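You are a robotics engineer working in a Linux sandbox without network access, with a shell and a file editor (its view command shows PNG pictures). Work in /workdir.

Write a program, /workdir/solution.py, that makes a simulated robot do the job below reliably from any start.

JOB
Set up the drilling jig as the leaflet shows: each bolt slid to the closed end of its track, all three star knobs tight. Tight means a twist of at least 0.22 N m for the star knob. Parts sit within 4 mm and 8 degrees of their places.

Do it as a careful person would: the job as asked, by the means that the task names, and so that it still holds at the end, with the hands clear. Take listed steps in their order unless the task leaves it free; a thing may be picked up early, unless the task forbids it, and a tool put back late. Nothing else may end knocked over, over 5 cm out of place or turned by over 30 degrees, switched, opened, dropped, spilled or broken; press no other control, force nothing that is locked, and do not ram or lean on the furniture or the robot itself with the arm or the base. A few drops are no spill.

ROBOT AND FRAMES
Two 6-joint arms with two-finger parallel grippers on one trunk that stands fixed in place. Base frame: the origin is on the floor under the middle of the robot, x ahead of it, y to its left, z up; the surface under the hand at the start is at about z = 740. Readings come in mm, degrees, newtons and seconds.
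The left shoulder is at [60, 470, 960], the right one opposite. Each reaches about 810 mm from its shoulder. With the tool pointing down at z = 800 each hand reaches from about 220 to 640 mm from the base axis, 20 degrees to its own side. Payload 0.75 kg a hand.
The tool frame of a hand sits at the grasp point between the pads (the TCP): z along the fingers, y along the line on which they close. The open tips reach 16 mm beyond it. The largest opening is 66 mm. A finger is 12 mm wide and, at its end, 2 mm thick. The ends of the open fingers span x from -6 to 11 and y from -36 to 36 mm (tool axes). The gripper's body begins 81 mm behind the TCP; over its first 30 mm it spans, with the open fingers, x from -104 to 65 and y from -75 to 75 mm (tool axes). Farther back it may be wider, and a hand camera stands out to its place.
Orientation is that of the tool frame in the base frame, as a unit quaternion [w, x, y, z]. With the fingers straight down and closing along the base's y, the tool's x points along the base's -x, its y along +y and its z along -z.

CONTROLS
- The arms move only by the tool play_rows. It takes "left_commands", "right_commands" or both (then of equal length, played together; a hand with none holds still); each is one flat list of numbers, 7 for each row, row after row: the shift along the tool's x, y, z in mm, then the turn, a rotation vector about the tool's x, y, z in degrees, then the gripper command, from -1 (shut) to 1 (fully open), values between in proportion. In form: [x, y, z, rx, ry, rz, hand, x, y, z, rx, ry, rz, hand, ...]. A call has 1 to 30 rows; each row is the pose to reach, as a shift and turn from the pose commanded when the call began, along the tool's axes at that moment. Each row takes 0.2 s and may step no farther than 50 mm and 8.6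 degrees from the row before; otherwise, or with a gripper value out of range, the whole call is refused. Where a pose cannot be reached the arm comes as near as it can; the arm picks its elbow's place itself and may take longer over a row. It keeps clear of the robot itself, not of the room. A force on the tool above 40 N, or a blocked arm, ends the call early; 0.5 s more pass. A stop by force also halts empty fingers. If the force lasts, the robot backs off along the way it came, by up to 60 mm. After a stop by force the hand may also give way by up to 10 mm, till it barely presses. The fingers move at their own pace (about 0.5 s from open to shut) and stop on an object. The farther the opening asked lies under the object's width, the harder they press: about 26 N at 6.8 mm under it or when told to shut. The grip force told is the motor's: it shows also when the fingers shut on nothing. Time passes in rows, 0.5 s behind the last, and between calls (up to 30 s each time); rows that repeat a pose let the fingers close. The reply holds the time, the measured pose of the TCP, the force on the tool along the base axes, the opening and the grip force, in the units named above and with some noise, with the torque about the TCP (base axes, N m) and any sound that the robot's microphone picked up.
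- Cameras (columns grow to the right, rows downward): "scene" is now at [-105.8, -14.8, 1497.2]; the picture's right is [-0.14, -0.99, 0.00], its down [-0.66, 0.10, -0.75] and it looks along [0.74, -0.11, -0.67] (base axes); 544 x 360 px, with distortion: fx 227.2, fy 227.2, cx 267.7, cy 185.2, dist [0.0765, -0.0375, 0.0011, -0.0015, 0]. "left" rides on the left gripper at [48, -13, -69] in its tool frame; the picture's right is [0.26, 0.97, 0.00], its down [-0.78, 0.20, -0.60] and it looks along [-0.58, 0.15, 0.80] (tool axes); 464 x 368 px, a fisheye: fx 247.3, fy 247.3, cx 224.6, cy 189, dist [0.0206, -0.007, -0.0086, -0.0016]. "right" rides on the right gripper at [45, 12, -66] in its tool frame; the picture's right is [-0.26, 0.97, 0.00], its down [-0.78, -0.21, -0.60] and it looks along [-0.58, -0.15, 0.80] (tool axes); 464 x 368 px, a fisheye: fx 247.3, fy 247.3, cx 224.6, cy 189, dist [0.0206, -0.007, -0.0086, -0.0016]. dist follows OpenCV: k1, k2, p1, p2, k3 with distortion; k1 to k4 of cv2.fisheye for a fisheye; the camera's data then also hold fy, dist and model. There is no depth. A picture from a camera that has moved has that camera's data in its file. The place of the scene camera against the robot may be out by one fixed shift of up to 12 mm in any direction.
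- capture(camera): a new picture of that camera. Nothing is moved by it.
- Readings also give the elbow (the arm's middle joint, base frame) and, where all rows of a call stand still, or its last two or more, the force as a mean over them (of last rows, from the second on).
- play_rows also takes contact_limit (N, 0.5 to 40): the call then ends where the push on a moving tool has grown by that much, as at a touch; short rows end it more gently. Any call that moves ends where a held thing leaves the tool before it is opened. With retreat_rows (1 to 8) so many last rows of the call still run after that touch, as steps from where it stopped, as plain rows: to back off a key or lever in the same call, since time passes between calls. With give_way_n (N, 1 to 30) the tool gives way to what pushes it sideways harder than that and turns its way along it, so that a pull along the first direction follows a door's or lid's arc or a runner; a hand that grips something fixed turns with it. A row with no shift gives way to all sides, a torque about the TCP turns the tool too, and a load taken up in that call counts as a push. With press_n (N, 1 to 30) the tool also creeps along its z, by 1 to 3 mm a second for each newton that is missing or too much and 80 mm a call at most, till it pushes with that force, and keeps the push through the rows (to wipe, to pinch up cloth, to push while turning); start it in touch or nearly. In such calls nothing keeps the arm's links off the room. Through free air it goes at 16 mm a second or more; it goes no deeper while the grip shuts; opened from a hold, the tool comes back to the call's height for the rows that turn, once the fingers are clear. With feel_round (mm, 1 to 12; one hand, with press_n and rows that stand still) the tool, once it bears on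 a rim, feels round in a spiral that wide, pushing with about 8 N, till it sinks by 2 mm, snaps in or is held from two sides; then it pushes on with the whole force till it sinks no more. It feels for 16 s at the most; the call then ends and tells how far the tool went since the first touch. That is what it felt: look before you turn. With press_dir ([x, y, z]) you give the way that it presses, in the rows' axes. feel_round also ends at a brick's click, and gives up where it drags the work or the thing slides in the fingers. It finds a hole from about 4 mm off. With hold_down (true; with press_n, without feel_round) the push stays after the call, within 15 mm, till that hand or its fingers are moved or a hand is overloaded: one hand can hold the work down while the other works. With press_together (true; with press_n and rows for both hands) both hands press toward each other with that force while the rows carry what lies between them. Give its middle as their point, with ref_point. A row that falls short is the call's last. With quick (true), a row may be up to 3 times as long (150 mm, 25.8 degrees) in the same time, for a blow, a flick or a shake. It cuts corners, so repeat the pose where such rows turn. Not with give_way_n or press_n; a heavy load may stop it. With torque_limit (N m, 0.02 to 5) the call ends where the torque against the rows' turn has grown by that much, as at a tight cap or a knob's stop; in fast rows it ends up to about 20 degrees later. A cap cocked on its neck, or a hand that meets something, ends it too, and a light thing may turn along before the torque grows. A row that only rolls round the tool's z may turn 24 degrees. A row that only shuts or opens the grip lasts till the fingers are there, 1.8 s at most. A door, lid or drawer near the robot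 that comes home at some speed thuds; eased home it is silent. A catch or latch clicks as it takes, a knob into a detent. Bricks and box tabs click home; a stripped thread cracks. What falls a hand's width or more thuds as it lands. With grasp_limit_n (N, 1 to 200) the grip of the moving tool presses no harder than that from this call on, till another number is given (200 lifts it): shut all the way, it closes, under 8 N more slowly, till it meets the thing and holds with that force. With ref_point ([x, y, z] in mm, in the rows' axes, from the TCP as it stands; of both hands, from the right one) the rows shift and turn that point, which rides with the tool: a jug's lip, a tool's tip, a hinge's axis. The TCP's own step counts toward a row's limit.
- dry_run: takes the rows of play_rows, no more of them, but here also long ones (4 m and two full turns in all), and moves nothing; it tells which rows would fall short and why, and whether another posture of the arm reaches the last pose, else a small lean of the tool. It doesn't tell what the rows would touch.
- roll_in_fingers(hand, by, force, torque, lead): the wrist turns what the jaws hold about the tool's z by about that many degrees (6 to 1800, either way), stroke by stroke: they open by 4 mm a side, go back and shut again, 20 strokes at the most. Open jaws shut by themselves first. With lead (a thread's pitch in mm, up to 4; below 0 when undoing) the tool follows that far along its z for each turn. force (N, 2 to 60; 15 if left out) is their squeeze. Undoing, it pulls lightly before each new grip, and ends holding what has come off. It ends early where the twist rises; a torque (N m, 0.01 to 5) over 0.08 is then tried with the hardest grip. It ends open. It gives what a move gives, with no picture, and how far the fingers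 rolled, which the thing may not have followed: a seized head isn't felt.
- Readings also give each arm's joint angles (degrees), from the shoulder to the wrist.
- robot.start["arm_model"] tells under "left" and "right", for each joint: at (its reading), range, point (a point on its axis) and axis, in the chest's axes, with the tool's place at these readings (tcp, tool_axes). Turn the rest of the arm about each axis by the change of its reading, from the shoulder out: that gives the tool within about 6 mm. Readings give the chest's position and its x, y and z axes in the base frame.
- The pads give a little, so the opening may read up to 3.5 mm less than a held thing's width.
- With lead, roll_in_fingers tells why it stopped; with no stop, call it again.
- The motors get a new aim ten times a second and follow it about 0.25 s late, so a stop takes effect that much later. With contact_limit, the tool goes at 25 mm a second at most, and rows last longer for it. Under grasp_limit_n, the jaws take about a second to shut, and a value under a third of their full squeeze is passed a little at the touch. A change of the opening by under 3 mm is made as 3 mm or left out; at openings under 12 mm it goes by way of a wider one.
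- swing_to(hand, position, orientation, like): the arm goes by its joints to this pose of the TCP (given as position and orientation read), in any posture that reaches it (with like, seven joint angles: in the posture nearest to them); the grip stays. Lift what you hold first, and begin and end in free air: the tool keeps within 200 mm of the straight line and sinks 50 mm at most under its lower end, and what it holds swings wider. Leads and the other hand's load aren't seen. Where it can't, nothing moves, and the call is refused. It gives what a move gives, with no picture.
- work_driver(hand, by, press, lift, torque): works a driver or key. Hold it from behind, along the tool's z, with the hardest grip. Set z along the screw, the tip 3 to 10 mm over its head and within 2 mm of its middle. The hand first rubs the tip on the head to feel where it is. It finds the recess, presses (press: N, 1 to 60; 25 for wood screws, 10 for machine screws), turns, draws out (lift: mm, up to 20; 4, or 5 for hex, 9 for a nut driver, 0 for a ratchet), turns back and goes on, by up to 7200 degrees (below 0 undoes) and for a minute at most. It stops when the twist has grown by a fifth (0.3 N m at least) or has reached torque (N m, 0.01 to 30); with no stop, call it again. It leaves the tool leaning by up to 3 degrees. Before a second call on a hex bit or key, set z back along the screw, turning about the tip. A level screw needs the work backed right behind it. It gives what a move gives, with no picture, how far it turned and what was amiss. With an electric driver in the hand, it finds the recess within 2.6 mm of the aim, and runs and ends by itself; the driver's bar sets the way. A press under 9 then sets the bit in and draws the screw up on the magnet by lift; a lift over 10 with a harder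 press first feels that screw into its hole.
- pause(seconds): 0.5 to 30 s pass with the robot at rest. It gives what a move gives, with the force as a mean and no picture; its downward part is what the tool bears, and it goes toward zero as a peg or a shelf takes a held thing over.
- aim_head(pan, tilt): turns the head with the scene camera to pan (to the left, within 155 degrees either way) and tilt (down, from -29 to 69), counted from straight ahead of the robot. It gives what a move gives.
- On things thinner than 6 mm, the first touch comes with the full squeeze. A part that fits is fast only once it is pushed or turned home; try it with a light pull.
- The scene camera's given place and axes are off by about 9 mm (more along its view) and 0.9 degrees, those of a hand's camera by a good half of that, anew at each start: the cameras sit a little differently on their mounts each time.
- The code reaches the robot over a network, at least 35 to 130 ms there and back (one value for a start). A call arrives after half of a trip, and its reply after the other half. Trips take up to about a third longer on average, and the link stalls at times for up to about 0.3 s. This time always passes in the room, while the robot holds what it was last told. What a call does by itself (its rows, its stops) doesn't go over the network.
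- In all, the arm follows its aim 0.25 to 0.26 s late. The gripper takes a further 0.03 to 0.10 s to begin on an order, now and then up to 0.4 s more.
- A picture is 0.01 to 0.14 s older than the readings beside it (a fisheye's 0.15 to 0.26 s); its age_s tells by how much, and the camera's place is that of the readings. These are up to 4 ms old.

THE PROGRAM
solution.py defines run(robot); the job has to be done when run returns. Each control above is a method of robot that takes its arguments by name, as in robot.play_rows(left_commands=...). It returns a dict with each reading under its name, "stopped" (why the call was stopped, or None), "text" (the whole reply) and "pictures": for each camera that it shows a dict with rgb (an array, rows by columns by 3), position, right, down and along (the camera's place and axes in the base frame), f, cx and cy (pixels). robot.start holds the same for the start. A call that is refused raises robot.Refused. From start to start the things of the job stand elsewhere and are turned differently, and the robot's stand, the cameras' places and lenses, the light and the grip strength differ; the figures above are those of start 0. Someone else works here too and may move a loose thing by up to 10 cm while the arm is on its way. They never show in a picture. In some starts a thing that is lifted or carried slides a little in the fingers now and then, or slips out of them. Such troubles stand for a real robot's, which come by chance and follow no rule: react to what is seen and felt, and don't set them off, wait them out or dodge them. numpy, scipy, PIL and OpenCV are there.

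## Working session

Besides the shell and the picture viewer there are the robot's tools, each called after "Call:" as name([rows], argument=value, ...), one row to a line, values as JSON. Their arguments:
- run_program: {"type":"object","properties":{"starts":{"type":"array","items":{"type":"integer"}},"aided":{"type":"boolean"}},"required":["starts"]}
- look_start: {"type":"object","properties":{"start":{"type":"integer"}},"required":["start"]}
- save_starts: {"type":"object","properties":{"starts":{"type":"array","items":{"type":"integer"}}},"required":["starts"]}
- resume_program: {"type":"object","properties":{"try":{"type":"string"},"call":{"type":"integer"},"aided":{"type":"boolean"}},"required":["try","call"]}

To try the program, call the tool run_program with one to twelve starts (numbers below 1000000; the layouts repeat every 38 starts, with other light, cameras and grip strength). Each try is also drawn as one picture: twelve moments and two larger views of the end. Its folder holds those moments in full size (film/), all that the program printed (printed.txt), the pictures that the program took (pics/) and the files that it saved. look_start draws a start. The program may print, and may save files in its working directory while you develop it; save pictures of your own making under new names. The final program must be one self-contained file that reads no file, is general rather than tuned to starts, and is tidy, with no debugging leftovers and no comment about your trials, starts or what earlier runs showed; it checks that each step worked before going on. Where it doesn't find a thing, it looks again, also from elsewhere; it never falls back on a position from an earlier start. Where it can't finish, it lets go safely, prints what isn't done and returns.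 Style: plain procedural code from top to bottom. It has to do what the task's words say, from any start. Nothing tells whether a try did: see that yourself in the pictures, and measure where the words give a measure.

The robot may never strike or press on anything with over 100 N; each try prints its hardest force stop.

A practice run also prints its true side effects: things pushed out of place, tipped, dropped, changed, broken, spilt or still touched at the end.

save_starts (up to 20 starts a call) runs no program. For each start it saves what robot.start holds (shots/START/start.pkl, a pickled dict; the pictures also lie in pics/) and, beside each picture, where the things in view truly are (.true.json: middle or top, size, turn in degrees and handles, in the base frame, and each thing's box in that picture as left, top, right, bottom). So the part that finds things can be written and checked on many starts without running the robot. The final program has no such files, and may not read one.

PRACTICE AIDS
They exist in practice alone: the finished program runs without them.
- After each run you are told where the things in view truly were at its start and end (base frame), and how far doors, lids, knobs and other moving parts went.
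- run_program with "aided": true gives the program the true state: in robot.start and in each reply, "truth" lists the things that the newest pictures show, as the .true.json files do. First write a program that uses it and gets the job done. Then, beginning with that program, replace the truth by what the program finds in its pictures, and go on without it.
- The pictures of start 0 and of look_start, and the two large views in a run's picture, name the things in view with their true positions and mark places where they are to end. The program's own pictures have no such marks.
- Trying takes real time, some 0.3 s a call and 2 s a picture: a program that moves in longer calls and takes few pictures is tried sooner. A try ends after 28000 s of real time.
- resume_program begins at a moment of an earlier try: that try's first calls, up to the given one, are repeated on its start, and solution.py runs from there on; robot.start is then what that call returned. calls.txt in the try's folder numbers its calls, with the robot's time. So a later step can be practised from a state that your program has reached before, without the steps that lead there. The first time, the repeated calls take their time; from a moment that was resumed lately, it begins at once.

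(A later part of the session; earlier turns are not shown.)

```bash
cd /workdir; cat src/b_models.py src/b_parts.py src/k_steps.py src/z_run.py src/i_base.py
```

```text
# ---------------------------------------------------------------- shapes
# A shape is a set of points on edges. Each has the edge's direction, the side on which the colour
# named by its tint lies, and the normals of the two faces that meet there (zero for a plain line).
# Convex bodies tell what is hidden and where there is no room.

BRIGHT, DARK, ANY = (1, 0, 0), (-1, 0, 0), (0, 0, 0)
WOOD, YELLOW, SLATE, PAPER, RED = (0.5, 1.2, 0), (0.15, 1.5, 0), (-0.4, -1, 0), (0.5, -1, 0), (0, 0, 1.2)


def line(start, end, inward, tint, count, faces=((0, 0, 0), (0, 0, 0))):
    start, end = np.array(start, float), np.array(end, float)
    return [np.r_[start + (end - start) * (k + 0.5) / count, (end - start) / count, inward, tint, np.ravel(faces)]
            for k in range(count)]


def circle(radius, count=24, x=0.0, y=0.0):
    angles = np.arange(count) * 2 * np.pi / count
    return np.c_[x + radius * np.cos(angles), y + radius * np.sin(angles)]


def rectangle(x0, x1, y0, y1):
    return np.array([[x0, y0], [x1, y0], [x1, y1], [x0, y1]], float)


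def outward(outline):
    sides = np.roll(outline, -1, 0) - outline
    return unit(np.c_[sides[:, 1], -sides[:, 0], np.zeros(len(outline))])


def ring(outline, z, tint):
    """A painted outline, counter-clockwise, with the tint inside."""
    return [row for a, b, normal in zip(outline, np.roll(outline, -1, 0), outward(outline))
            for row in line([*a, z], [*b, z], -normal, tint, int(np.ceil(norm(b - a) / 3)))]


def prism(outline, z0, z1, tint, spacing, rims=(-1, 1)):
    """The edges of a counter-clockwise outline drawn out along z; rims names the ends that show."""
    rows, normals = [], outward(outline)
    for k, (a, b) in enumerate(zip(outline, np.roll(outline, -1, 0))):
        for end in rims:
            z, faces = z1 if end > 0 else z0, np.array([normals[k], end * UP])
            rows += line([*a, z], [*b, z], -faces.sum(0), tint, int(np.ceil(norm(b - a) / spacing)), faces)
        faces = normals[[k - 1, k]]
        rows += line([*a, z0], [*a, z1], -faces.sum(0), tint, int(np.ceil((z1 - z0) / spacing)), faces)
    return rows


def stack(outline, *heights):
    return np.concatenate([np.c_[outline, np.full(len(outline), z)] for z in heights])


def box(x0, x1, y0, y1, z0, z1):
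    return stack(rectangle(x0, x1, y0, y1), z0, z1)


def convex(points, tint, spacing):
    """The edges of the convex body around some points."""
    hull, rows = ConvexHull(points), []
    for k, (corners, neighbours) in enumerate(zip(hull.simplices, hull.neighbors)):
        for opposite, other in enumerate(neighbours):
            faces = hull.equations[[k, other], :3]
            if other > k and faces[0] @ faces[1] < 0.9999:
                a, b = points[np.delete(corners, opposite)]
                rows += line(a, b, -faces.sum(0), tint, int(np.ceil(norm(b - a) / spacing)), faces)
    return rows


def shape(rows, bodies=(), creases=0.0, frame=np.eye(4)):
    rows = np.array(rows).reshape(-1, 6, 3)
    turned, bodies = rows @ frame[:3, :3].T, [apply(frame, body) for body in bodies]
    return {'at': turned[:, 0] + frame[:3, 3], 'along': turned[:, 1], 'inward': unit(turned[:, 2]),
            'tint': rows[:, 3], 'faces': turned[:, 4:], 'creases': creases, 'bodies': bodies,
            'solids': [np.unique(ConvexHull(body).equations.round(5) + 0.0, axis=0) for body in bodies]}


def joined(first, second):
    return {key: np.r_[value, second[key]] if isinstance(value, np.ndarray) else value + second[key] for key, value in first.items()}


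BASE_TOP, TRACK_X, TRACK_END, TRACK_DEPTH = 26.0, 100.0, 78.0, 8.0
POCKET, POCKET_HALF, POCKET_DEPTH = (19.7, -42.3), 25.4, 10.3
FENCE_TOP, FLANGE_TOP, FENCE_TRACK, FENCE_END, FENCE_HOLE = 32.0, 18.0, -25.2, -50.0, 20.6
BOLT_LENGTH, KNOB_HEIGHT, STOP_PLATE, INSERT_THICK, BOARD_TOP = 40.0, 37.0, 18.0, 10.3, 9.0
BOLT_Y, THIRD_BOLT_X = TRACK_END - 10.5, FENCE_END + 10.5
SEATS = {'fence': shift(0, BOLT_Y - FENCE_HOLE, BASE_TOP)}
SEATS['stop'] = SEATS['fence'] @ shift(THIRD_BOLT_X, FENCE_TRACK, FENCE_TOP)


def base_shape():
    """The plywood base: x along its length, y toward the closed ends of the tracks."""
    (px, py), half, notch, gate, top = POCKET, POCKET_HALF, 44.8, 13.9, BASE_TOP
    rows = line([-150, 100, top], [150, 100, top], [0, -1, 0], BRIGHT, 75)
    for a, b in ((-150, -112), (-88, 88), (112, 150)):
        rows += line([a, -100, top], [b, -100, top], [0, 1, 0], BRIGHT, (b - a) // 4)
    for s in (-1, 1):
        rows += line([s * 150, -100, top], [s * 150, 100, top], [-s, 0, 0], BRIGHT, 50)
        rows += line([s * TRACK_X - 4.3, TRACK_END, top], [s * TRACK_X + 4.3, TRACK_END, top], [0, 1, 0], BRIGHT, 4)
        rows += line([px - half, py + s * half, top], [px + half, py + s * half, top], [0, s, 0], BRIGHT, 16)
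        rows += line([px + s * notch, py - gate, top], [px + s * notch, py + gate, top], [s, 0, 0], BRIGHT, 10)
        for k in (-1, 1):
            x = k * TRACK_X
            rows += line([x + s * 9.5, -98, top], [x + s * 9.5, TRACK_END, top], [s, 0, 0], YELLOW, 45)
            rows += line([x + s * 4.3, -90, top], [x + s * 4.3, TRACK_END, top], [s, 0, 0], ANY, 30)
            corner = [px + s * half, py + k * gate, top]
            rows += line(corner, [px + s * half, py + k * half, top], [s, 0, 0], BRIGHT, 4)
            rows += line(corner, [px + s * notch, py + k * gate, top], [0, k, 0], BRIGHT, 6)
    return shape(rows, [box(-150, 150, -100, 100, 0, top)])


def fence_shape(frame=np.eye(4)):
    """The fence: x toward the open end of its track, y toward the flange."""
    front, wall, back, top, low = -40.5, -10.0, 40.5, FENCE_TOP, FLANGE_TOP
    rows = line([-150, front, top], [150, front, top], [0, 1, 0], BRIGHT, 75)
    rows += line([-150, wall, top], [150, wall, top], [0, -1, 0], BRIGHT, 75)
    rows += line([-150, wall, low], [150, wall, low], [0, 1, 0], BRIGHT, 75)
    rows += line([-150, back, low], [150, back, low], [0, -1, 0], BRIGHT, 75)
    rows += line([-150, front, top], [-150, wall, top], [1, 0, 0], BRIGHT, 10)
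    rows += line([FENCE_END, FENCE_TRACK - 4.3, top], [FENCE_END, FENCE_TRACK + 4.3, top], [-1, 0, 0], BRIGHT, 4)
    for s in (-1, 1):
        rows += line([s * 150, wall, low], [s * 150, back, low], [-s, 0, 0], BRIGHT, 15)
        rows += line([150, FENCE_TRACK + s * 9.5, top], [150, FENCE_TRACK + s * 15.2, top], [-1, 0, 0], BRIGHT, 3)
        rows += line([FENCE_END, FENCE_TRACK + s * 9.5, top], [148, FENCE_TRACK + s * 9.5, top], [0, s, 0], WOOD, 50)
        rows += line([FENCE_END, FENCE_TRACK + s * 4.3, top], [140, FENCE_TRACK + s * 4.3, top], [0, s, 0], ANY, 30)
        rows += ring(circle(4.7, 16, s * TRACK_X, FENCE_HOLE), low, DARK)
    return shape(rows, [box(-150, 150, wall - 1, back, 0, low), box(-150, 150, front, wall, 0, top)], frame=frame)


def bolt_shape():
    """A bolt that stands on its head, which is longest along y."""
    head = np.r_[box(-6, 6, -7, 7, 0, 4.6), box(-3.5, 3.5, -11, 11, 0.6, 3.6)]
    shank = np.r_[stack(circle(4, 16), 3.6, BOLT_LENGTH - 1.2), stack(circle(2.8, 16), BOLT_LENGTH)]
    return shape(convex(head, ANY, 1.5) + convex(shank, ANY, 1.5), [head, shank], 0.3)


def knob_shape():
    """A star knob on its hub, with a lobe along x."""
    star = circle(1, 60) * (17.15 + 2.7 * np.cos(np.arange(60) * np.pi / 5))[:, None]
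    hub, neck = circle(9.8, 20), 22.2
    rows = prism(star, neck, KNOB_HEIGHT, DARK, 2.5) + prism(hub, 0, neck, DARK, 2.5, (-1,))
    rows += ring(circle(7.3), KNOB_HEIGHT, BRIGHT)
    lobes = [star[np.r_[k - 3:k + 4, k - 33:k - 26]] for k in (0, 10, 20)]
    bodies = [stack(outline, neck, KNOB_HEIGHT) for outline in lobes + [star[5::10]]]
    return shape(rows, [stack(hub, 0, neck + 1)] + bodies, 0.15)


def stop_shape():
    """The stop, from the middle of its hole's lower end; its leg hangs down on the -y side."""
    profile = np.array([[16, 0], [16, STOP_PLATE], [-29.3, STOP_PLATE], [-29.3, -30], [-15.4, -30], [-15.4, 0]])
    frame = turn('z', 90) @ turn('x', 90)
    rows = prism(profile, -18, 18, RED, 2.5)
    for z in (0, STOP_PLATE):
        rows += [np.r_[np.reshape(row[:9], (3, 3)).dot(frame[:3, :3]).ravel(), row[9:]] for row in ring(circle(4.6, 16), z, DARK)]
    return shape(rows, [box(-29.3, 16, 0, STOP_PLATE, -18, 18), box(-29.3, -15.4, -30, STOP_PLATE, -18, 18)], 0.3, frame)


def insert_shape():
    body = box(-25, 25, -25, 25, 0, INSERT_THICK)
    return shape(convex(body, ANY, 2.5), [body], 0.6)


def board_shape(half_x, half_y, *blocks):
    body = box(-half_x, half_x, -half_y, half_y, 0, BOARD_TOP)
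    return shape(convex(body, SLATE, 5), [body, *blocks])


def leaflet_shape():
    sheet = np.array([[-210, -96, 2], [210, -96, 2], [210, 38, 265], [-210, 38, 265]])
    rows = [row for a, b in zip(sheet, np.roll(sheet, -1, 0)) for row in line(a, b, sheet.mean(0) - (a + b) / 2, PAPER, 60)]
    return dict(shape(rows), bodies=[box(-220, 220, z / 2 - 125, 100, 0, z) for z in range(30, 300, 40)])


def finger_shape(width, frame):
    """The outline of the two fingers near their tips, in the given frame."""
    rows = []
    for s in (-1, 1):
        y = s * width / 2
        rows += line([-1, y + s * 0.13, 14.7], [-24.6, y + s * 6.65, -50.7], [1, 0, 0], DARK, 30)
        rows += line([0.5, y, 16], [8.5, y, 16], [0, 0, -1], DARK, 8)
        rows += line([9.7, y + s * 1.57, 15], [15.8, y + s * 15.2, -15.7], [-1, 0, -1], DARK, 20)
    return shape(rows, frame=frame)


# ---------------------------------------------------------------- the gripper and the parts

FULL_WIDTH, PAD_X = 66.0, 3.5
BASE = base_shape()
FENCED_BASE = joined(BASE, fence_shape(SEATS['fence']))
FIXTURES = {'knob board': board_shape(70, 110), 'fence board': board_shape(100, 155, box(26, 78, 52, 86, 0, 43)),
            'leaflet': leaflet_shape()}


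def gripper_outline():
    """Points on the outside of the shut gripper: x, y, z, the way it opens, and how coarse the points are there."""
    sections = ((16, -1.5, 9, 2.5), (11, -3, 10, 4.5), (6, -5, 11, 7), (0, -7, 12.5, 10), (-8, -9, 14, 13),
                (-18, -12, 16, 18), (-30, -17, 20, 30), (-42, -22, 24, 40))
    fingers = [(x, s * y, z, s, z < 0) for z, back, front, thick in sections for x in (back, (back + front) / 2, front)
               for y in (0, thick) for s in (-1, 1) if y or x != (back + front) / 2]
    body = np.r_[lattice([35, 58], [-28, 0, 28], [-56]), lattice([-100, -60, -20, 20, 60], span(70, 35), [-76])]
    return np.r_[np.array(fingers, float), np.c_[body, np.zeros(len(body)), np.full(len(body), 2)]]


GRIPPER = gripper_outline()


def gripper_points(width):
    return GRIPPER[:, :3] + np.multiply.outer(width, np.outer(GRIPPER[:, 3], [0, 0.5, 0]))


def pinches(point, azimuths, pitches, depth, width, cost=0.0):
    """Grips on a point of a part, which lies between the fingers at that depth along the tool's z.

    A grip with a cost serves only to move or turn the part, not to fit it.
    """
    return [(shift(*point) @ turn('z', azimuth) @ turn('y', pitch) @ DOWN @ shift(-PAD_X, 0, -depth), width, cost)
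            for azimuth in azimuths for pitch in pitches]


def kind_of(model, symmetry, rests, grips):
    """All about one kind of part.

    A rest is a way to lie, the turn after which that looks the same again, and the cost of laying the part so.
    """
    corners = np.concatenate(model['bodies'])
    middle = (corners.min(0) + corners.max(0)) / 2
    rests = [(shift(*-spot(way, *middle)[:2], -apply(way, corners)[:, 2].min()) @ way, period, cost)
             for way, period, cost in rests]
    poses, widths, costs = map(np.array, zip(*grips))
    return dict(model, corners=corners, middle=middle, rests=rests, grips=poses, widths=widths, costs=costs,
                twins=np.array([turn('z', angle) for angle in range(0, 360, symmetry)]))


def both_ways(*angles):
    return [sign * angle for angle in angles for sign in (-1, 1)]


UPRIGHT = np.eye(4)
KINDS = {
    'insert': kind_of(insert_shape(), 90, [(UPRIGHT, 90, 0)],
                      pinches((0, 0, 7), [0], span(30, 10), 12, 50)
                      + pinches((0, 0, 7), [0], both_ways(38, 46), 13, 50, 0.3)),
    'bolt': kind_of(bolt_shape(), 180, [(UPRIGHT, 180, 0), (turn('y', 93.5), 360, 1), (turn('x', 101), 360, 3)],
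                    pinches((0, 0, 24), span(10, 10), range(-30, 21, 10), 7, 8)
                    + pinches((0, 0, 26), range(0, 180, 20), span(36, 18), 7, 8, 0.3)
                    + pinches((0, 0, 24), (0, 90), both_ways(42, 48, 55, 62, 75, 90, 110, 128), 13, 8, 0.3)),
    'fence': kind_of(fence_shape(), 360, [(UPRIGHT, 360, 0)],
                     pinches((0, FENCE_TRACK, 27), (0, 180), span(30, 10), 9, 30.5)),
    'knob': kind_of(knob_shape(), 60, [(UPRIGHT, 60, 0), (turn('x', 180), 60, 0.5), (turn('x', 90), 360, 0.5),
                                       (turn('x', 70), 360, 1), (turn('y', 68), 360, 9)],
                    [(shift(z=35) @ DOWN, 33, 0)]
                    + pinches((0, 0, 29), [0], both_ways(15, 25, 35, 42, 49, 70, 90), 9, 33, 0.2)
                    + pinches((0, 0, 29), [30], both_ways(25, 35, 45), 9, 39.7, 1)
                    + pinches((0, 0, 11), (0, 30), both_ways(90, 115, 125, 133, 140, 160, 180), 10, 19.6, 0.3)),
    'stop': kind_of(stop_shape(), 360, [(turn('x', -44), 360, 0), (turn('x', 90), 360, 0.5), (turn('y', 90), 360, 0.5),
                                        (turn('y', -90), 360, 0.5), (turn('x', 180), 360, 1)],
                    pinches((0, -17, 9), (90, 270), range(-180, 180, 9), 9, 36)
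                    + pinches((0, -6.6, 9), (0, 180), range(-180, 180, 10), 10, 45.3)
                    + pinches((0, -22.3, -14), (90, 270), range(-180, 180, 15), 10, 36, 1.5)
                    + pinches((0, 5, 9), (90, 270), range(-180, 180, 15), 10, 36, 1.5))}

PUSH_OPENING = 36.0
PUSHES = np.array([shift(0, -4, TRACK_DEPTH + 5 + abs(pitch) / 12) @ turn('z', yaw) @ turn('x', lean) @ turn('y', pitch)
                   @ turn('z', 90 - 90 * s) @ DOWN @ shift(-PAD_X, s * PUSH_OPENING / 2, -16)
                   for yaw in span(20, 10) for lean in (2, 10, 20) for pitch in span(36, 12) for s in (-1, 1)])


def centre(part):
    return spot(part['pose'], *KINDS[part['kind']]['middle'])


def resting(kind, step):
    """Every way in which a part can lie at the origin, turned in steps, and the cost of each."""
    ways = [(turn('z', yaw) @ way, cost) for way, period, cost in KINDS[kind]['rests'] for yaw in range(0, period, step)]
    return tuple(map(np.array, zip(*ways)))


# ---------------------------------------------------------------- the leaflet's steps

def steps_of_leaflet():
    """The steps in their order.

    Each has a name, a kind of part, what bears that part, a routine that places it and one that finishes and checks it.
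    In the base's frame it has the part's seat, the poses through which the hand takes the part, the direction
    toward the closed end of the track concerned, and the side of the hand from which its camera sees the jig best.
    A part from above meets a rim or a bolt's tip at some height over its seat.
    """
    def step(name, kind, on, routines, seat, way, toward, camera, **more):
        return dict(more, name=name, kind=kind, on=on, place=routines[0], finish=routines[1], seat=seat, way=np.array(way),
                    toward=np.r_[toward, 0.0], camera=np.array(camera), part=None, done=False)

    def laid(name, kind, on, seat, toward, camera, rim, point=(0, 0, 0)):
        return step(name, kind, on, (lay_in, check_seat), seat, [shift(z=rim + 15) @ seat, seat], toward, camera, rim=rim, point=point)

    def bolt(name, on, seat, length, stand, camera):
        way = [flat(*stand, heading(seat), BASE_TOP), seat @ shift(y=-length - 10), seat @ shift(y=-length)]
        return step(name, 'bolt', on, (enter_track, push_home), seat, way, seat[:2, 1], camera, length=length)

    def knob(name, on, track, seat, toward):
        return step(name, 'knob', on, (start_knob, tighten), seat, [shift(z=29) @ seat, seat], toward,
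                    (0.6 * np.sign(seat[0, 3]), 0), rim=14, point=(0, 0, 0), track=track)

    sides = (('first', -TRACK_X), ('second', TRACK_X))
    return [laid('the insert', 'insert', 'base', shift(*POCKET, BASE_TOP - POCKET_DEPTH), (0, 0), (0, -0.3), 10),
            *[bolt(f'the {name} bolt', 'base', shift(x, BOLT_Y, BASE_TOP - TRACK_DEPTH), BOLT_Y + 111, (1.28 * x, -72), (x / 100, 0))
              for name, x in sides],
            laid('the fence', 'fence', 'base', SEATS['fence'], (0, 1), (0, 0), 32, (0, FENCE_HOLE, 0)),
            *[knob(f'the {name} knob', 'fence', 'base', shift(x, BOLT_Y, BASE_TOP + FLANGE_TOP), (0, 1)) for name, x in sides],
            bolt('the third bolt', 'fence', SEATS['stop'] @ shift(z=-TRACK_DEPTH) @ turn('z', 90), 161 - THIRD_BOLT_X, (129, -35), (0, 1)),
            laid('the stop', 'stop', 'fence', SEATS['stop'], (-1, -1), (-0.4, 0), 32),
            knob('the third knob', 'stop', 'fence', SEATS['stop'] @ shift(z=STOP_PLATE), (-1, 0))]


# ---------------------------------------------------------------- the job

def get_bearings(cell):
    """Learn how the cameras and arms are off, and where the large things lie."""
    for side in SIDES:
        park(cell[side])
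        set_fingers(cell[side], FULL_WIDTH)
        for _ in range(4):
            if find_mount(cell[side]):
                break
            roll(cell[side], cell[side]['q'][5] + 30)
        cell[side]['errors'] = np.zeros(9)
    cell['robot'].aim_head(pan=0, tilt=52)
    before = in_scene(look_over(cell), BASE, (490, 40, TABLE), range(0, 360, 6))['pose']
    cell.update({'base': before, 'rough base': np.r_[before[:2, 3], heading(before)], 'sightings': []})
    for side in SIDES:
        calibrate(cell, cell[side], 4)
        park(cell[side])
    scene = look_over(cell)
    after = in_scene(scene, BASE, spot(before), heading(before) + span(6, 3))['pose']
    say('scene twice', gap(before, after))
    if norm(gap(before, after)[[0, 1, 5]]) > 8:
        raise Trouble('the base has been moved')
    find_large_things(cell, dict(scene, eye=shift(*spot(cell['base']) - spot(after)) @ scene['eye']))


def free_hands(cell):
    """Put back what a hand still holds, and draw the hands up."""
    for arm in (cell[side] for side in SIDES):
        if arm['load'] and not holding(arm):
            arm['load']['pose'] = tool(arm) @ inv(arm['grip'])
            lose(cell, arm['load'])
            arm['load'] = None
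        if arm['load']:
            set_down(cell, arm, arm['origin'])
        elif tool(arm)[2, 3] < TABLE + 130:
            let_go(arm, min(arm['width'] + 12, FULL_WIDTH))


def regain_bearings(cell, steps):
    """After a trouble, find the base again, and have the bolts that are not yet covered checked once more."""
    try:
        see_jig(cell, look_at(cell, spot(cell['base'], z=BASE_TOP), 230)[1])
    except Trouble:
        make_room(cell, None)
        move_base(cell, in_scene(look_over(cell), BASE, spot(cell['base']), heading(cell['base']) + span(60, 6))['pose'])
        see_jig(cell, look_at(cell, spot(cell['base'], z=BASE_TOP), 200)[1])
    for step in [step for step in steps if step['part']][::-1]:
        if step['kind'] != 'bolt':
            break
        step['done'] = False


def do_step(cell, step):
    for part in others(cell):
        if step['part'] is None and step['kind'] == part['kind'] == 'bolt' and tilt(part['pose']) < 15:
            x, y, z = spot(inv(cell['base'] @ step['seat']), *centre(part))
            if abs(x) < 4 and -step['length'] < y < 5 and 12 < z < 26:
                step['part'], part['state'] = part, 'fitted'
    if step['part'] is None:
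        step['place'](cell, fetch(cell, step), step)
    step['finish'](cell, step)
    step['done'] = True


def run(robot):
    cell = {'robot': robot, 'parts': [], 'fixtures': {}, 'last seen': [], 'false leads': [], 'vain searches': 0}
    cell.update({side: new_arm(robot, side) for side in SIDES})
    steps = steps_of_leaflet()
    work(cell, steps)


def work(cell, steps):
    for _ in range(16):
        try:
            if 'edge' in cell:
                free_hands(cell)
                regain_bearings(cell, steps)
            else:
                get_bearings(cell)
            take_stock(cell)
            for k, step in enumerate(steps):
                if not step['done']:
                    arrange_base(cell, steps[k:])
                    do_step(cell, step)
            break
        except (Trouble, cell['robot'].Refused) as trouble:
            print('Trouble:', trouble)
    for _ in range(3):
        try:
            free_hands(cell)
            make_room(cell, None)
            break
        except (Trouble, cell['robot'].Refused) as trouble:
            print('Trouble:', trouble)
    undone = [step['name'] for step in steps if not step['done']]
    print('Not done: ' + ', '.join(undone) if undone else 'The jig is set up.')
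# ---------------------------------------------------------------- drawing the base within reach

def handles(cell):
    """Where the base can be pinched: beside a track with a finger in its slot, or in front of the empty pocket."""
    found = [grip for s in (-1, 1) for y in span(60, 20) - 15
             for grip in pinches((s * 129, y, BASE_TOP - 4), (90, 270), span(40, 10), 13, 55.5, 0.6)]
    if not any(part['state'] == 'fitted' for part in cell['parts']):
        found += pinches((POCKET[0], -84, BASE_TOP - 4), (0, 180), span(30, 10), 12, 52)
    return tuple(map(np.array, zip(*found)))


def drag_base(cell, target):
    """Slide the base toward a pose, by the handle at which it has least tendency to swing."""
    grips, openings, extra = handles(cell)
    way = np.array([cell['base']] + between(cell['base'], target, 2))
    x, y, *_, spin = gap(cell['base'], target)
    levers, gyration = spot(grips)[:, :2], 95.0
    swing = gyration ** 2 * np.radians(spin) - (levers[:, 0] * y - levers[:, 1] * x)
    tools, land = way[:, None] @ grips, terrain(height_map(cell, others(cell), False))
    extra = extra + (swing / 5000) ** 2 + ((180 - tilt(tools[0])) / 35) ** 2
    extra += np.maximum(4 - clearance(land, tools, gripper_points(openings), GRIPPER[:, 4]).min(0), 0)
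    costs = np.array([strain(cell[side], tools).max(0) + extra for side in SIDES])
    a, k = np.unravel_index(costs.argmin(), costs.shape)
    if costs[a, k] > HOPELESS:
        if np.hypot(x, y) + abs(spin) < 20:
            raise Trouble('the base cannot be drawn nearer')
        return drag_base(cell, way[1])
    arm = cell[list(SIDES)[a]]
    arm['opening'] = openings[k]
    go(cell, arm, reachable(arm, tools[0, k] @ shift(z=-45)), rest=2)
    base = see_base(cell, snap(arm))
    if norm(gap(way[0], base)) > 15:
        return
    goal = base @ grips[k]
    poise(arm, shift(z=9) @ goal, (0, 0, 14))
    trim(arm, goal, (0, 0, 14), 1)
    ease(arm, -(offset(tool(arm), goal, (0, 0, 14))[2] + 2) * UP, rest=2)
    set_fingers(arm, 0)
    if arm['width'] > openings[k] - 25:
        count = 2 + int((np.hypot(x, y) + 3 * abs(spin)) / 7)
        drive(arm, joints_for(arm, shift(z=-2) @ np.array(between(base, target, count)) @ grips[k]), False, rest=2)
        move_base(cell, tool(arm) @ inv(grips[k]))
    let_go(arm, openings[k])
    see_base(cell, look_at(cell, spot(cell['base'], z=BASE_TOP), 200, arm)[1])
    swept = inv(np.array(between(base, cell['base'], 6)))
    for part in others(cell):
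        beyond = np.abs(apply(swept @ part['pose'], KINDS[part['kind']]['corners'])[..., :2]) - [150, 100]
        if part['state'] == 'loose' and not on_base(cell, part) and beyond.max(-1).min() < -3:
            lose(cell, part)
    take_stock(cell)


def arrange_base(cell, steps):
    """Slide the base until the steps that remain, and above all the next one, are comfortably within reach."""
    for attempt in range(6):
        if steps[0]['kind'] != 'insert' and work_cost(cell, steps[:1], cell['base']) < 3:
            break
        target, moving, staying = better_place(cell, steps)
        if staying < moving + 1 + attempt:
            break
        drag_base(cell, target)
```

```bash
cd /workdir; cat src/g_plan.py src/h_handling.py
```

```text
# ---------------------------------------------------------------- planning

REGRASP, HOPELESS = 4.0, 40.0


def terrain(heights):
    """A height map widened to suit the fine, coarser and coarsest points of the gripper's outline."""
    return np.array([widen(heights, radius) for radius in (3, 8, 24)])


def clearance(land, poses, points, coarseness):
    """How high the lowest of some points that ride with each pose stays over the land."""
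    world = apply(poses, points)
    index = cells(world)
    return (world[..., 2] - land[coarseness.astype(int), index[..., 0], index[..., 1]]).min(-1)


def spread_for(width):
    """How far to open the fingers around a part."""
    return np.minimum(width + 20, FULL_WIDTH)


def tool_costs(arm, tools, openings, land=None):
    """How awkward some tool poses are, in reach, in lean and in room for the gripper."""
    lean = 180 - tilt(tools)
    cost, upright = np.full(lean.shape, np.inf), (lean < 56) & (np.abs(tools[..., 2, 1]) < 0.4)
    cost[upright] = strain(arm, tools[upright])
    cost += (lean / 45) ** 2 + 8 * tools[..., 2, 1] ** 2
    if land is not None:
        good = np.isfinite(cost)
        openings = np.minimum(np.broadcast_to(openings, cost.shape)[good], FULL_WIDTH)
        room = clearance(land, tools[good], gripper_points(openings), GRIPPER[:, 4])
        cost[good] += np.where(room < -16, np.inf, np.maximum(-room - 1, 0) + 2 * np.maximum(-room - 8, 0))
    return cost


def grip_costs(arm, kind, poses, land=None, play=20.0):
    """The cost of each grip (last axis) on each twin (last but one) of a part at some poses."""
    kind = KINDS[kind]
    tools = poses[..., None, None, :, :] @ kind['twins'][:, None] @ kind['grips']
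    return tool_costs(arm, tools, kind['widths'] + play, land) + kind['costs']


def poor_view(tools, side):
    """The cost of a hand's camera standing elsewhere than on one side of the tool; a longer vector counts more."""
    return norm(side) - unit(tools[..., :2, 0]) @ side[:2]


def fitting_costs(arm, step, base, land=None):
    """The cost of each grip on each twin for fitting a part to the base at one pose or at many."""
    kind = KINDS[step['kind']]
    cost = grip_costs(arm, step['kind'], base[..., None, :, :] @ step['way'], land, 8.0).max(-3)
    cost += ((180 - tilt(kind['grips'])) / (12 if step['kind'] == 'bolt' else 35)) ** 2
    cost += poor_view(step['seat'] @ kind['twins'][:, None] @ kind['grips'], step['camera'])
    return cost + np.where(kind['costs'] > 0, np.inf, 0)


def pushing_costs(arm, step, base, length, land=None):
    """The cost of each way to push a bolt the last length of its track, with the base at one pose or at many."""
    tools = np.array([step['seat'] @ shift(y=-y) for y in np.linspace(length, 0, 2 if land is None else 5)])[:, None] @ PUSHES
    cost = tool_costs(arm, base[..., None, None, :, :] @ tools, PUSH_OPENING, land).max(-2)
    return cost + poor_view(tools[-1], 0.5 * unit(spot(step['seat'])[:2] * np.abs(step['seat'][:2, 0]))) + 2 * PUSHES[:, 0, 1] ** 2


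def staging_spots(cell, part):
    """Some level, open places on which a part can be set down: for each arm, and where both come near."""
    heights = height_map(cell, others(cell, part))
    points = lattice(np.arange(cell['edge'] + 45, 600, 10), span(500, 10), [0])
    points[:, 2] = height_at(heights, points)
    level = height_at(widen(heights, 32) + widen(-heights, 28), points) < 0.2
    level &= (points[:, 2] < TABLE + BASE_TOP + 1) & (points[:, 2] != TABLE + BASE_TOP - POCKET_DEPTH)
    points = points[level]
    clutter = sum(np.minimum(height_at(widen(heights, radius), points) - points[:, 2], 40) for radius in (50, 90))
    left, right = (norm((points - shoulder(side))[:, :2], axis=1) for side in SIDES)
    away = norm(points - centre(part), axis=1) + norm(points - spot(cell['base']), axis=1)
    spots = []
    for cost in (np.abs(left - 440) + 0.4 * away, np.abs(right - 440) + 0.4 * away,
                 np.maximum(left + 40, right) * 3, np.maximum(left, right + 40) * 3):
        cost = cost + 1.5 * clutter
        for _ in range(2 * bool(len(points))):
            spots.append(points[cost.argmin()])
            cost[norm(points - spots[-1], axis=1) < 45] = np.inf
    return np.unique(np.reshape(spots, (-1, 3)), axis=0)


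def plan(cell, step, part):
    """The first move on the cheapest way to get a part into a hand that can fit it.

    The move names the arm, the twin and grip to take, and where to set the part down; None there means to fit it.
    """
    kind, arms = part['kind'], [cell[side] for side in SIDES]
    land = terrain(height_map(cell, others(cell, part)))
    taking = np.array([grip_costs(arm, kind, part['pose'], land) for arm in arms])
    taking += 2 * np.bincount(part.get('missed', []), minlength=taking.shape[2])
    fitting = np.array([fitting_costs(arm, step, cell['base'], land).min(0) for arm in arms])
    onward, stages = fitting, []
    if kind != 'fence' and (taking.min(1) + fitting).min() > REGRASP:
        ways, extra = resting(kind, 20)
        stages = np.concatenate([shift(*point) @ ways for point in staging_spots(cell, part)] + [ways[:0]])
        holding = np.array([grip_costs(arm, kind, stages, land).min(1) for arm in arms])
        for _ in range(3):
            left_to_do = REGRASP + np.resize(extra, len(stages)) + (holding + onward[:, None]).min((0, 2))
            laying = holding + left_to_do[:, None]
            onward = np.minimum(fitting, laying.min(1, initial=np.inf))
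    total = taking + onward[:, None]
    a, twin, grip = np.unravel_index(total.argmin(), total.shape)
    stage = None if fitting[a, grip] <= onward[a, grip] else stages[laying[a, :, grip].argmin()]
    return {'cost': total.min(), 'part': part, 'arm': arms[a], 'twin': twin, 'grip': grip, 'stage': stage}


def work_cost(cell, steps, bases):
    """How awkward the steps are with the base at some poses, counting parts that need handing over.

    The next step counts most, as the base can be moved again later.
    """
    total = np.maximum(cell['edge'] + 65 - bases[..., 0, 3], 0) / 4
    for weight, step in zip(0.3 + 0.7 * 0.6 ** np.arange(len(steps)), steps):
        costs = []
        for side in SIDES:
            cost = fitting_costs(cell[side], step, bases).min(-2)
            if step['kind'] == 'fence':
                cost += sum(grip_costs(cell[side], 'fence', part['pose'])[0] for part in others(cell) if part['kind'] == 'fence')
            elif (side == 'left') != (step['kind'] in ('bolt', 'knob')):
                cost += 1.5
            costs.append(cost.min(-1))
        cost = np.minimum(*costs)
        if step['kind'] == 'bolt':
            cost += np.minimum(*(pushing_costs(cell[side], step, bases, step['length']).min(-1) for side in SIDES))
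            cost += np.clip((cell['edge'] + 40 - spot(bases @ step['way'][1])[..., 0]) / 20, 0, 2)
        total = total + weight * np.minimum(cost, HOPELESS if step is steps[0] else 12)
    return total


def crowding(heights, bases):
    """For the base at some poses: whether it would touch something, nearly touch it, or have a track's mouth blocked."""
    area, mouths = lattice(span(150, 12.5), span(100, 12.5), [0]), lattice([-TRACK_X, TRACK_X], [-115, -130], [0])
    return [height_at(widen(heights, margin), apply(bases, points)).max(-1) > TABLE + limit
            for points, margin, limit in ((area, 2, 1), (area, 12, 1), (mouths, 25, 12))]


def better_place(cell, steps):
    """The nearby pose of the base that suits the steps best, its cost, and the cost of leaving the base alone."""
    here = np.array([*cell['base'][:2, 3], heading(cell['base'])])
    places = lattice(np.arange(cell['edge'] + 70, max(here[0], 480) + 1, 15), here[1] + span(120, 20), here[2] + span(60, 10))
    bases, halfway = (np.array([flat(*place) for place in column]) for column in (places, (places + here) / 2))
    loose = [part for part in cell['parts'] if part['state'] == 'loose' and not on_base(cell, part)]
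    boards, heights = height_map(cell, [part for part in loose if part['kind'] == 'fence'], False), height_map(cell, loose, False)
    roomy, (_, shoves, blocked_mouth) = ~crowding(boards, bases)[1], crowding(heights, bases)
    effort = norm((places - here)[:, :2], axis=1) / 100 + np.abs(places - here)[:, 2] / 15
    effort += 4 * crowding(heights, halfway)[0] + 8 * shoves + np.maximum(cell['edge'] + 115 - places[:, 0], 0) / 25
    mouth_cost = 6 * (fitted(cell, 'fence') is None and steps[0]['kind'] != 'fence')
    effort += mouth_cost * blocked_mouth
    chosen = np.nonzero(roomy)[0]
    cost = np.concatenate([work_cost(cell, steps, bases[part]) for part in np.array_split(chosen, 1 + len(chosen) // 100)])
    staying = work_cost(cell, steps, cell['base']) + mouth_cost * crowding(heights, cell['base'])[2]
    if not len(chosen):
        return cell['base'], staying, staying
    best = (cost + effort[chosen]).argmin()
    return bases[chosen[best]], cost[best] + effort[chosen[best]], staying


# ---------------------------------------------------------------- going, looking, taking and setting down

def make_room(cell, arm):
    for side in SIDES:
        if cell[side] is not arm:
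            park(cell[side])


def go(cell, arm, goal, **options):
    """Travel to a pose, high enough for the gripper and its load to clear everything on the way."""
    make_room(cell, arm)
    points = gripper_points(max(arm['width'], arm['opening']))
    if arm['load']:
        points = np.r_[points, apply(inv(arm['grip']), KINDS[arm['load']['kind']]['at'][::4])]
    land = widen(height_map(cell, others(cell)), 24)[None]
    way = sweep_of(arm, tool(arm), goal)
    needed = way[:, 2, 3] - clearance(land, way, points, np.zeros(len(points)))
    travel(arm, goal, min(needed.max() + 18, TABLE + 230), **options)


def look_at(cell, point, distance, arm=None, unlike=None):
    """Take a view of a point with a free hand, from a direction unlike a given one; return the arm and the view."""
    land, choices = terrain(height_map(cell, others(cell))), []
    for arm in [arm] if arm else [cell[side] for side in SIDES]:
        poses, cost = viewpoints(arm, point, distance, TABLE + 40)
        q, sight = joints_for(arm, poses), unit(spot(poses @ arm['mount']) - point)
        cost += np.abs(q[:, [3, 5]]).sum(1) / 120 + np.abs(q - arm['q']).max(1) / 200 + 3 * np.abs(sight[:, 2] - 0.9)
        cost += np.maximum(25 - clearance(land, poses, gripper_points(FULL_WIDTH), GRIPPER[:, 4]), 0)
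        if unlike is not None:
            cost -= 4 * np.minimum(norm(sight - unit(unlike - point), axis=1), 0.6)
        choices += [(cost.min(), arm, poses[cost.argmin()])] if len(poses) else []
    if not choices or min(choice[0] for choice in choices) > 15:
        if distance > 300:
            raise Trouble('a place on the table cannot be looked at')
        return look_at(cell, point, distance + 45, None, unlike)
    _, arm, pose = min(choices, key=lambda choice: choice[0])
    arm['opening'] = FULL_WIDTH
    go(cell, arm, pose, rest=2)
    return arm, snap(arm)


def take_stock(cell):
    """Look over the table until every part is accounted for, first where one was last seen, and each time from other places."""
    zones = [lattice([380, 500, 620], [240 * s, 410 * s], [TABLE + 10])[[0, 2, 4, 5, 3, 1]] for s in (1, -1)]
    zones += [lattice([350, 470, 590], [-80, 80], [TABLE + 10])[[1, 3, 5, 4, 2, 0]]]
    for near in cell['last seen'][-1:]:
        zones.sort(key=lambda zone: norm(zone.mean(0) - near))
        zones.insert(0, lattice(near[0] + span(50, 100), near[1] + span(50, 100), [TABLE + 10])[[0, 1, 3, 2]])
    aside = np.r_[circle(30, 5)[2 * cell['vain searches'] % 5], 0] * (cell['vain searches'] > 0)
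    for zone in zones:
        if any(missing(cell, kind) for kind in COUNTS):
            gather(cell, [look_at(cell, point + aside, 235)[1] for point in zone])
    if any(missing(cell, kind) for kind in COUNTS):
        cell['vain searches'] += 1
        cell['false leads'].clear()


def move_base(cell, pose):
    """Note a new pose of the base, and so of all that is fitted to it or stands on it."""
    base = flat(*pose[:2, 3], heading(pose))
    for part in others(cell):
        if part['state'] == 'fitted' or on_base(cell, part):
            part['pose'] = base @ inv(cell['base']) @ part['pose']
    cell['base'] = base


def see_base(cell, view):
    """The pose of the base, and of the fence with it once that is on, as one close view has it."""
    fence, spread, reaches = fitted(cell, 'fence'), [6, 6, 2.5, 0.8, 0.8, 3], (16, 12, 8, 5, 3, 2, 2)
    model, screens = FENCED_BASE if fence else BASE, screens_of(cell, fence)
    fit = refine([view], model, cell['base'], spread, reaches, screens=screens)
    for x, y in ((0, 0), (0, -6), (0, 6), (-6, 0), (6, 0)):
        nearby = refine([view], model, cell['base'] @ shift(x, y), spread, reaches[2:], screens=screens)
        fit = nearby if merit(nearby) > merit(fit) + 0.02 * bool(x or y) else fit
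    for reach, step, angle, enough in ((12, 2, 3, 0.62), (48, 4, 24, 0.52), (120, 6, 42, 0.42)):
        if merit(fit) < enough:
            poses = [cell['base'] @ turn('z', yaw) for yaw in span(angle, step / 2)]
            wider = search([view], model, poses, lattice(span(reach, step), span(reach, step), [0]), step, spread, 6, reaches, screens)
            fit = wider if merit(wider) > max(merit(fit) + 0.04, 0.3) + reach / 1200 else fit
    say(' base', gap(cell['base'], fit['pose']), fit['match'], 10 * fit['across']); overlay(view, 'base', fit['pose'])
    if fit['match'] < 0.32:
        raise Trouble('the base is not where it was')
    move_base(cell, fit['pose'])
    return fit['pose']


def nearest_twin(kind, pose, like):
    twins = pose @ KINDS[kind]['twins']
    return twins[(twins[:, :3, :3] * like[:3, :3]).sum((1, 2)).argmax()]


def see_loose(cell, view, part):
    """Find a loose part again in a close view; where it lies square, hold the fit to that."""
    model = KINDS[part['kind']]
    seen = [weigh([view], part['kind'], part['pose']), recognise(cell, [view], part['kind'], centre(part), 12, part)]
    seen[0]['match'] += 0.03
    seen = max(seen, key=lambda fit: fit['match'])
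    if seen['match'] < CONVINCING[part['kind']]:
        return False
    pose = nearest_twin(part['kind'], seen['pose'], part['pose'])
    ups = np.array([(way @ twin)[2, :3] for way, *_ in model['rests'] for twin in model['twins']]) @ pose[:3, :3].T
    up = ups[ups[:, 2].argmax()]
    if up[2] > np.cos(np.radians(5)):
        middle = spot(pose, *model['middle'])
        level = shift(*middle) @ nudge([0, 0, 0, *np.degrees(np.cross(up, UP))]) @ shift(*-middle) @ pose
        prior = belief(level, model['middle'], [4, 4, 2, 0.8, 0.8, 8])
        pose = refine([view], model, pose, prior, (4, 3, 2, 2), level)['pose']
    part.update(pose=pose, match=seen['match'])
    return True


def lose(cell, part):
    """Strike a part off the list, so that it is searched for."""
    cell['parts'] = [other for other in cell['parts'] if other is not part]
    cell['last seen'].append(centre(part))


def take(cell, move):
    """Look at a part and grip it as planned; False if it lies so differently that the plan is void."""
    arm, part = move['arm'], move['part']
    model = KINDS[part['kind']]
    grip, width = model['twins'][move['twin']] @ model['grips'][move['grip']], model['widths'][move['grip']]
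    planned = part['pose'] @ grip
    arm['opening'] = spread_for(width)
    go(cell, arm, reachable(arm, planned @ shift(z=-48)), rest=2)
    view = snap(arm)
    if not see_loose(cell, view, part):
        if not see_loose(cell, look_at(cell, centre(part), 190, arm, spot(view['eye']))[1], part):
            lose(cell, part)
            cell['false leads'].append(centre(part))
            raise Trouble(f"a {part['kind']} is not where it was")
        arm['opening'] = spread_for(width)
        go(cell, arm, reachable(arm, planned @ shift(z=-48)), rest=2)
    goal = part['pose'] @ grip
    change = gap(planned, goal)
    if norm(change[:3]) > 15 or norm(change[3:]) > 10:
        return False
    goal = reachable(arm, goal)
    glide(arm, goal @ shift(z=-22), rest=1)
    settle(arm, goal @ shift(z=-22), within=(1.5, 4))
    glide(arm, goal, step=6, rest=1, free=False)
    set_fingers(arm, 0)
    if not width - 6 < arm['width'] < width + 5:
        let_go(arm, spread_for(width))
        part.setdefault('missed', []).append(move['grip'])
        return False
    x, _, z, _, pitch, _ = gap(part['pose'] @ grip, tool(arm))
    arm.update(load=part, hold=grip, grip=grip @ nudge([x, 0, z, 0, pitch, 0]), span=width, origin=part['pose'])
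    part['state'] = 'held'
    glide(arm, reachable(arm, shift(z=25) @ tool(arm)), step=8, rest=1)
    return True


def holding(arm):
    return arm['width'] > arm['span'] - 6.5


def see_load(arm, view):
    """Check how the held part sits between the fingers."""
    part = arm['load']
    model, pose = KINDS[part['kind']], view['tool'] @ inv(arm['grip'])
    pad = spot(arm['grip'], PAD_X, 0, 10)
    prior = belief(pose, pad, [2, 0.6, 2, 1.2, 3, 5 if part['kind'] in ('bolt', 'knob') else 1.2], view['tool'])
    fit = refine([view], model, pose, prior, (10, 7, 5, 3, 2, 2))
    if fit['match'] < 0.5:
        poses = [view['tool'] @ shift(PAD_X, 0, 10) @ turn('y', angle) @ shift(-PAD_X, 0, -10) @ inv(arm['grip'])
                 for angle in span(24, 4)]
        shifts = lattice(span(9, 1.5), [0], span(9, 1.5)) @ view['tool'][:3, :3].T
        slid = search([view], model, poses, shifts, 1.2, prior, 5, (7, 5, 3, 2, 2))
        fit = slid if slid['match'] > max(fit['match'] + 0.1, 0.45) else fit
    if not holding(arm):
        raise Trouble(f"the {part['kind']} has left the fingers")
    part['pose'] = fit['pose'] if fit['match'] > 0.2 else pose
    arm['grip'] = inv(part['pose']) @ view['tool']


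def let_go(arm, opening, state='loose'):
    """Open the fingers and draw them straight up."""
    if arm['load']:
        arm['load'].update(pose=tool(arm) @ inv(arm['grip']), state=state)
        arm['load'] = None
    set_fingers(arm, opening)
    glide(arm, reachable(arm, shift(z=40) @ tool(arm)), step=8, rest=1)


def set_down(cell, arm, stage):
    """Lay the held part at a twin of a pose."""
    part = arm['load']
    twins = stage @ KINDS[part['kind']]['twins']
    tools = twins @ arm['grip']
    stage = twins[(np.minimum(strain(arm, tools), 99) + ((180 - tilt(tools)) / 15) ** 2).argmin()]
    go(cell, arm, reachable(arm, shift(z=22) @ stage @ arm['grip']), rest=2)
    see_load(arm, snap(arm))
    glide(arm, reachable(arm, shift(z=-7) @ stage @ arm['grip']), step=5, rest=2, free=False)
    let_go(arm, spread_for(arm['span']))
    part['pose'] = shift(*(centre(part) - spot(stage, *KINDS[part['kind']]['middle']))[:2]) @ stage


def fetch(cell, step):
    """Get a part for a step into a hand that can fit it, setting it down and taking it anew as needed."""
    for _ in range(12):
        parts = [part for part in cell['parts'] if part['kind'] == step['kind'] and part['state'] == 'loose']
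        move = min((plan(cell, step, part) for part in parts), key=lambda move: move['cost'], default={'cost': np.inf})
        if not np.isfinite(move['cost']):
            for part in parts:
                lose(cell, part)
            raise Trouble(f"no {step['kind']} can be brought to its place")
        if take(cell, move):
            if move['stage'] is None:
                return move['arm']
            set_down(cell, move['arm'], move['stage'])
    raise Trouble(f"the {step['kind']} could not be taken")
```

```bash
cd /workdir; cat v.py; ls runs/034_start12/pics | tail -22; python v.py 034_start12 258,262,282,284 1.6 232 n 2
```

```text
from off import *
# v.py run n,n,n [scale half] : crops round the tool tip with fits
run=sys.argv[1]; ns=[int(x) for x in sys.argv[2].split(',')]
scale=float(sys.argv[3]) if len(sys.argv)>3 else 1; half=int(sys.argv[4]) if len(sys.argv)>4 else 0
nofit=len(sys.argv)>5 and sys.argv[5]=='n'; cols=int(sys.argv[6]) if len(sys.argv)>6 else 3
V={v['n']:v for v in views(run)}; F=records(f'runs/{run}/fits.pkl'); ims=[]
for n in ns:
    v=ready(V[n]); m=[] if nofit else [(BASE if k=='base' else KINDS[k],T) for a,k,T in F if a==n]
    ims.append(draw(v,m,scale,spot(v['tool'],0,0,30) if half else None,half))
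save('tmp/a.png',tile(ims,min(cols,len(ims))))
340_right.json
340_right.png
342_right.json
342_right.png
344_right.json
344_right.png
346_right.json
346_right.png
348_right.json
348_right.png
350_right.json
350_right.png
352_right.json
352_right.png
354_right.json
354_right.png
356_right.json
356_right.png
359_right.json
359_right.png
361_right.json
361_right.png
```

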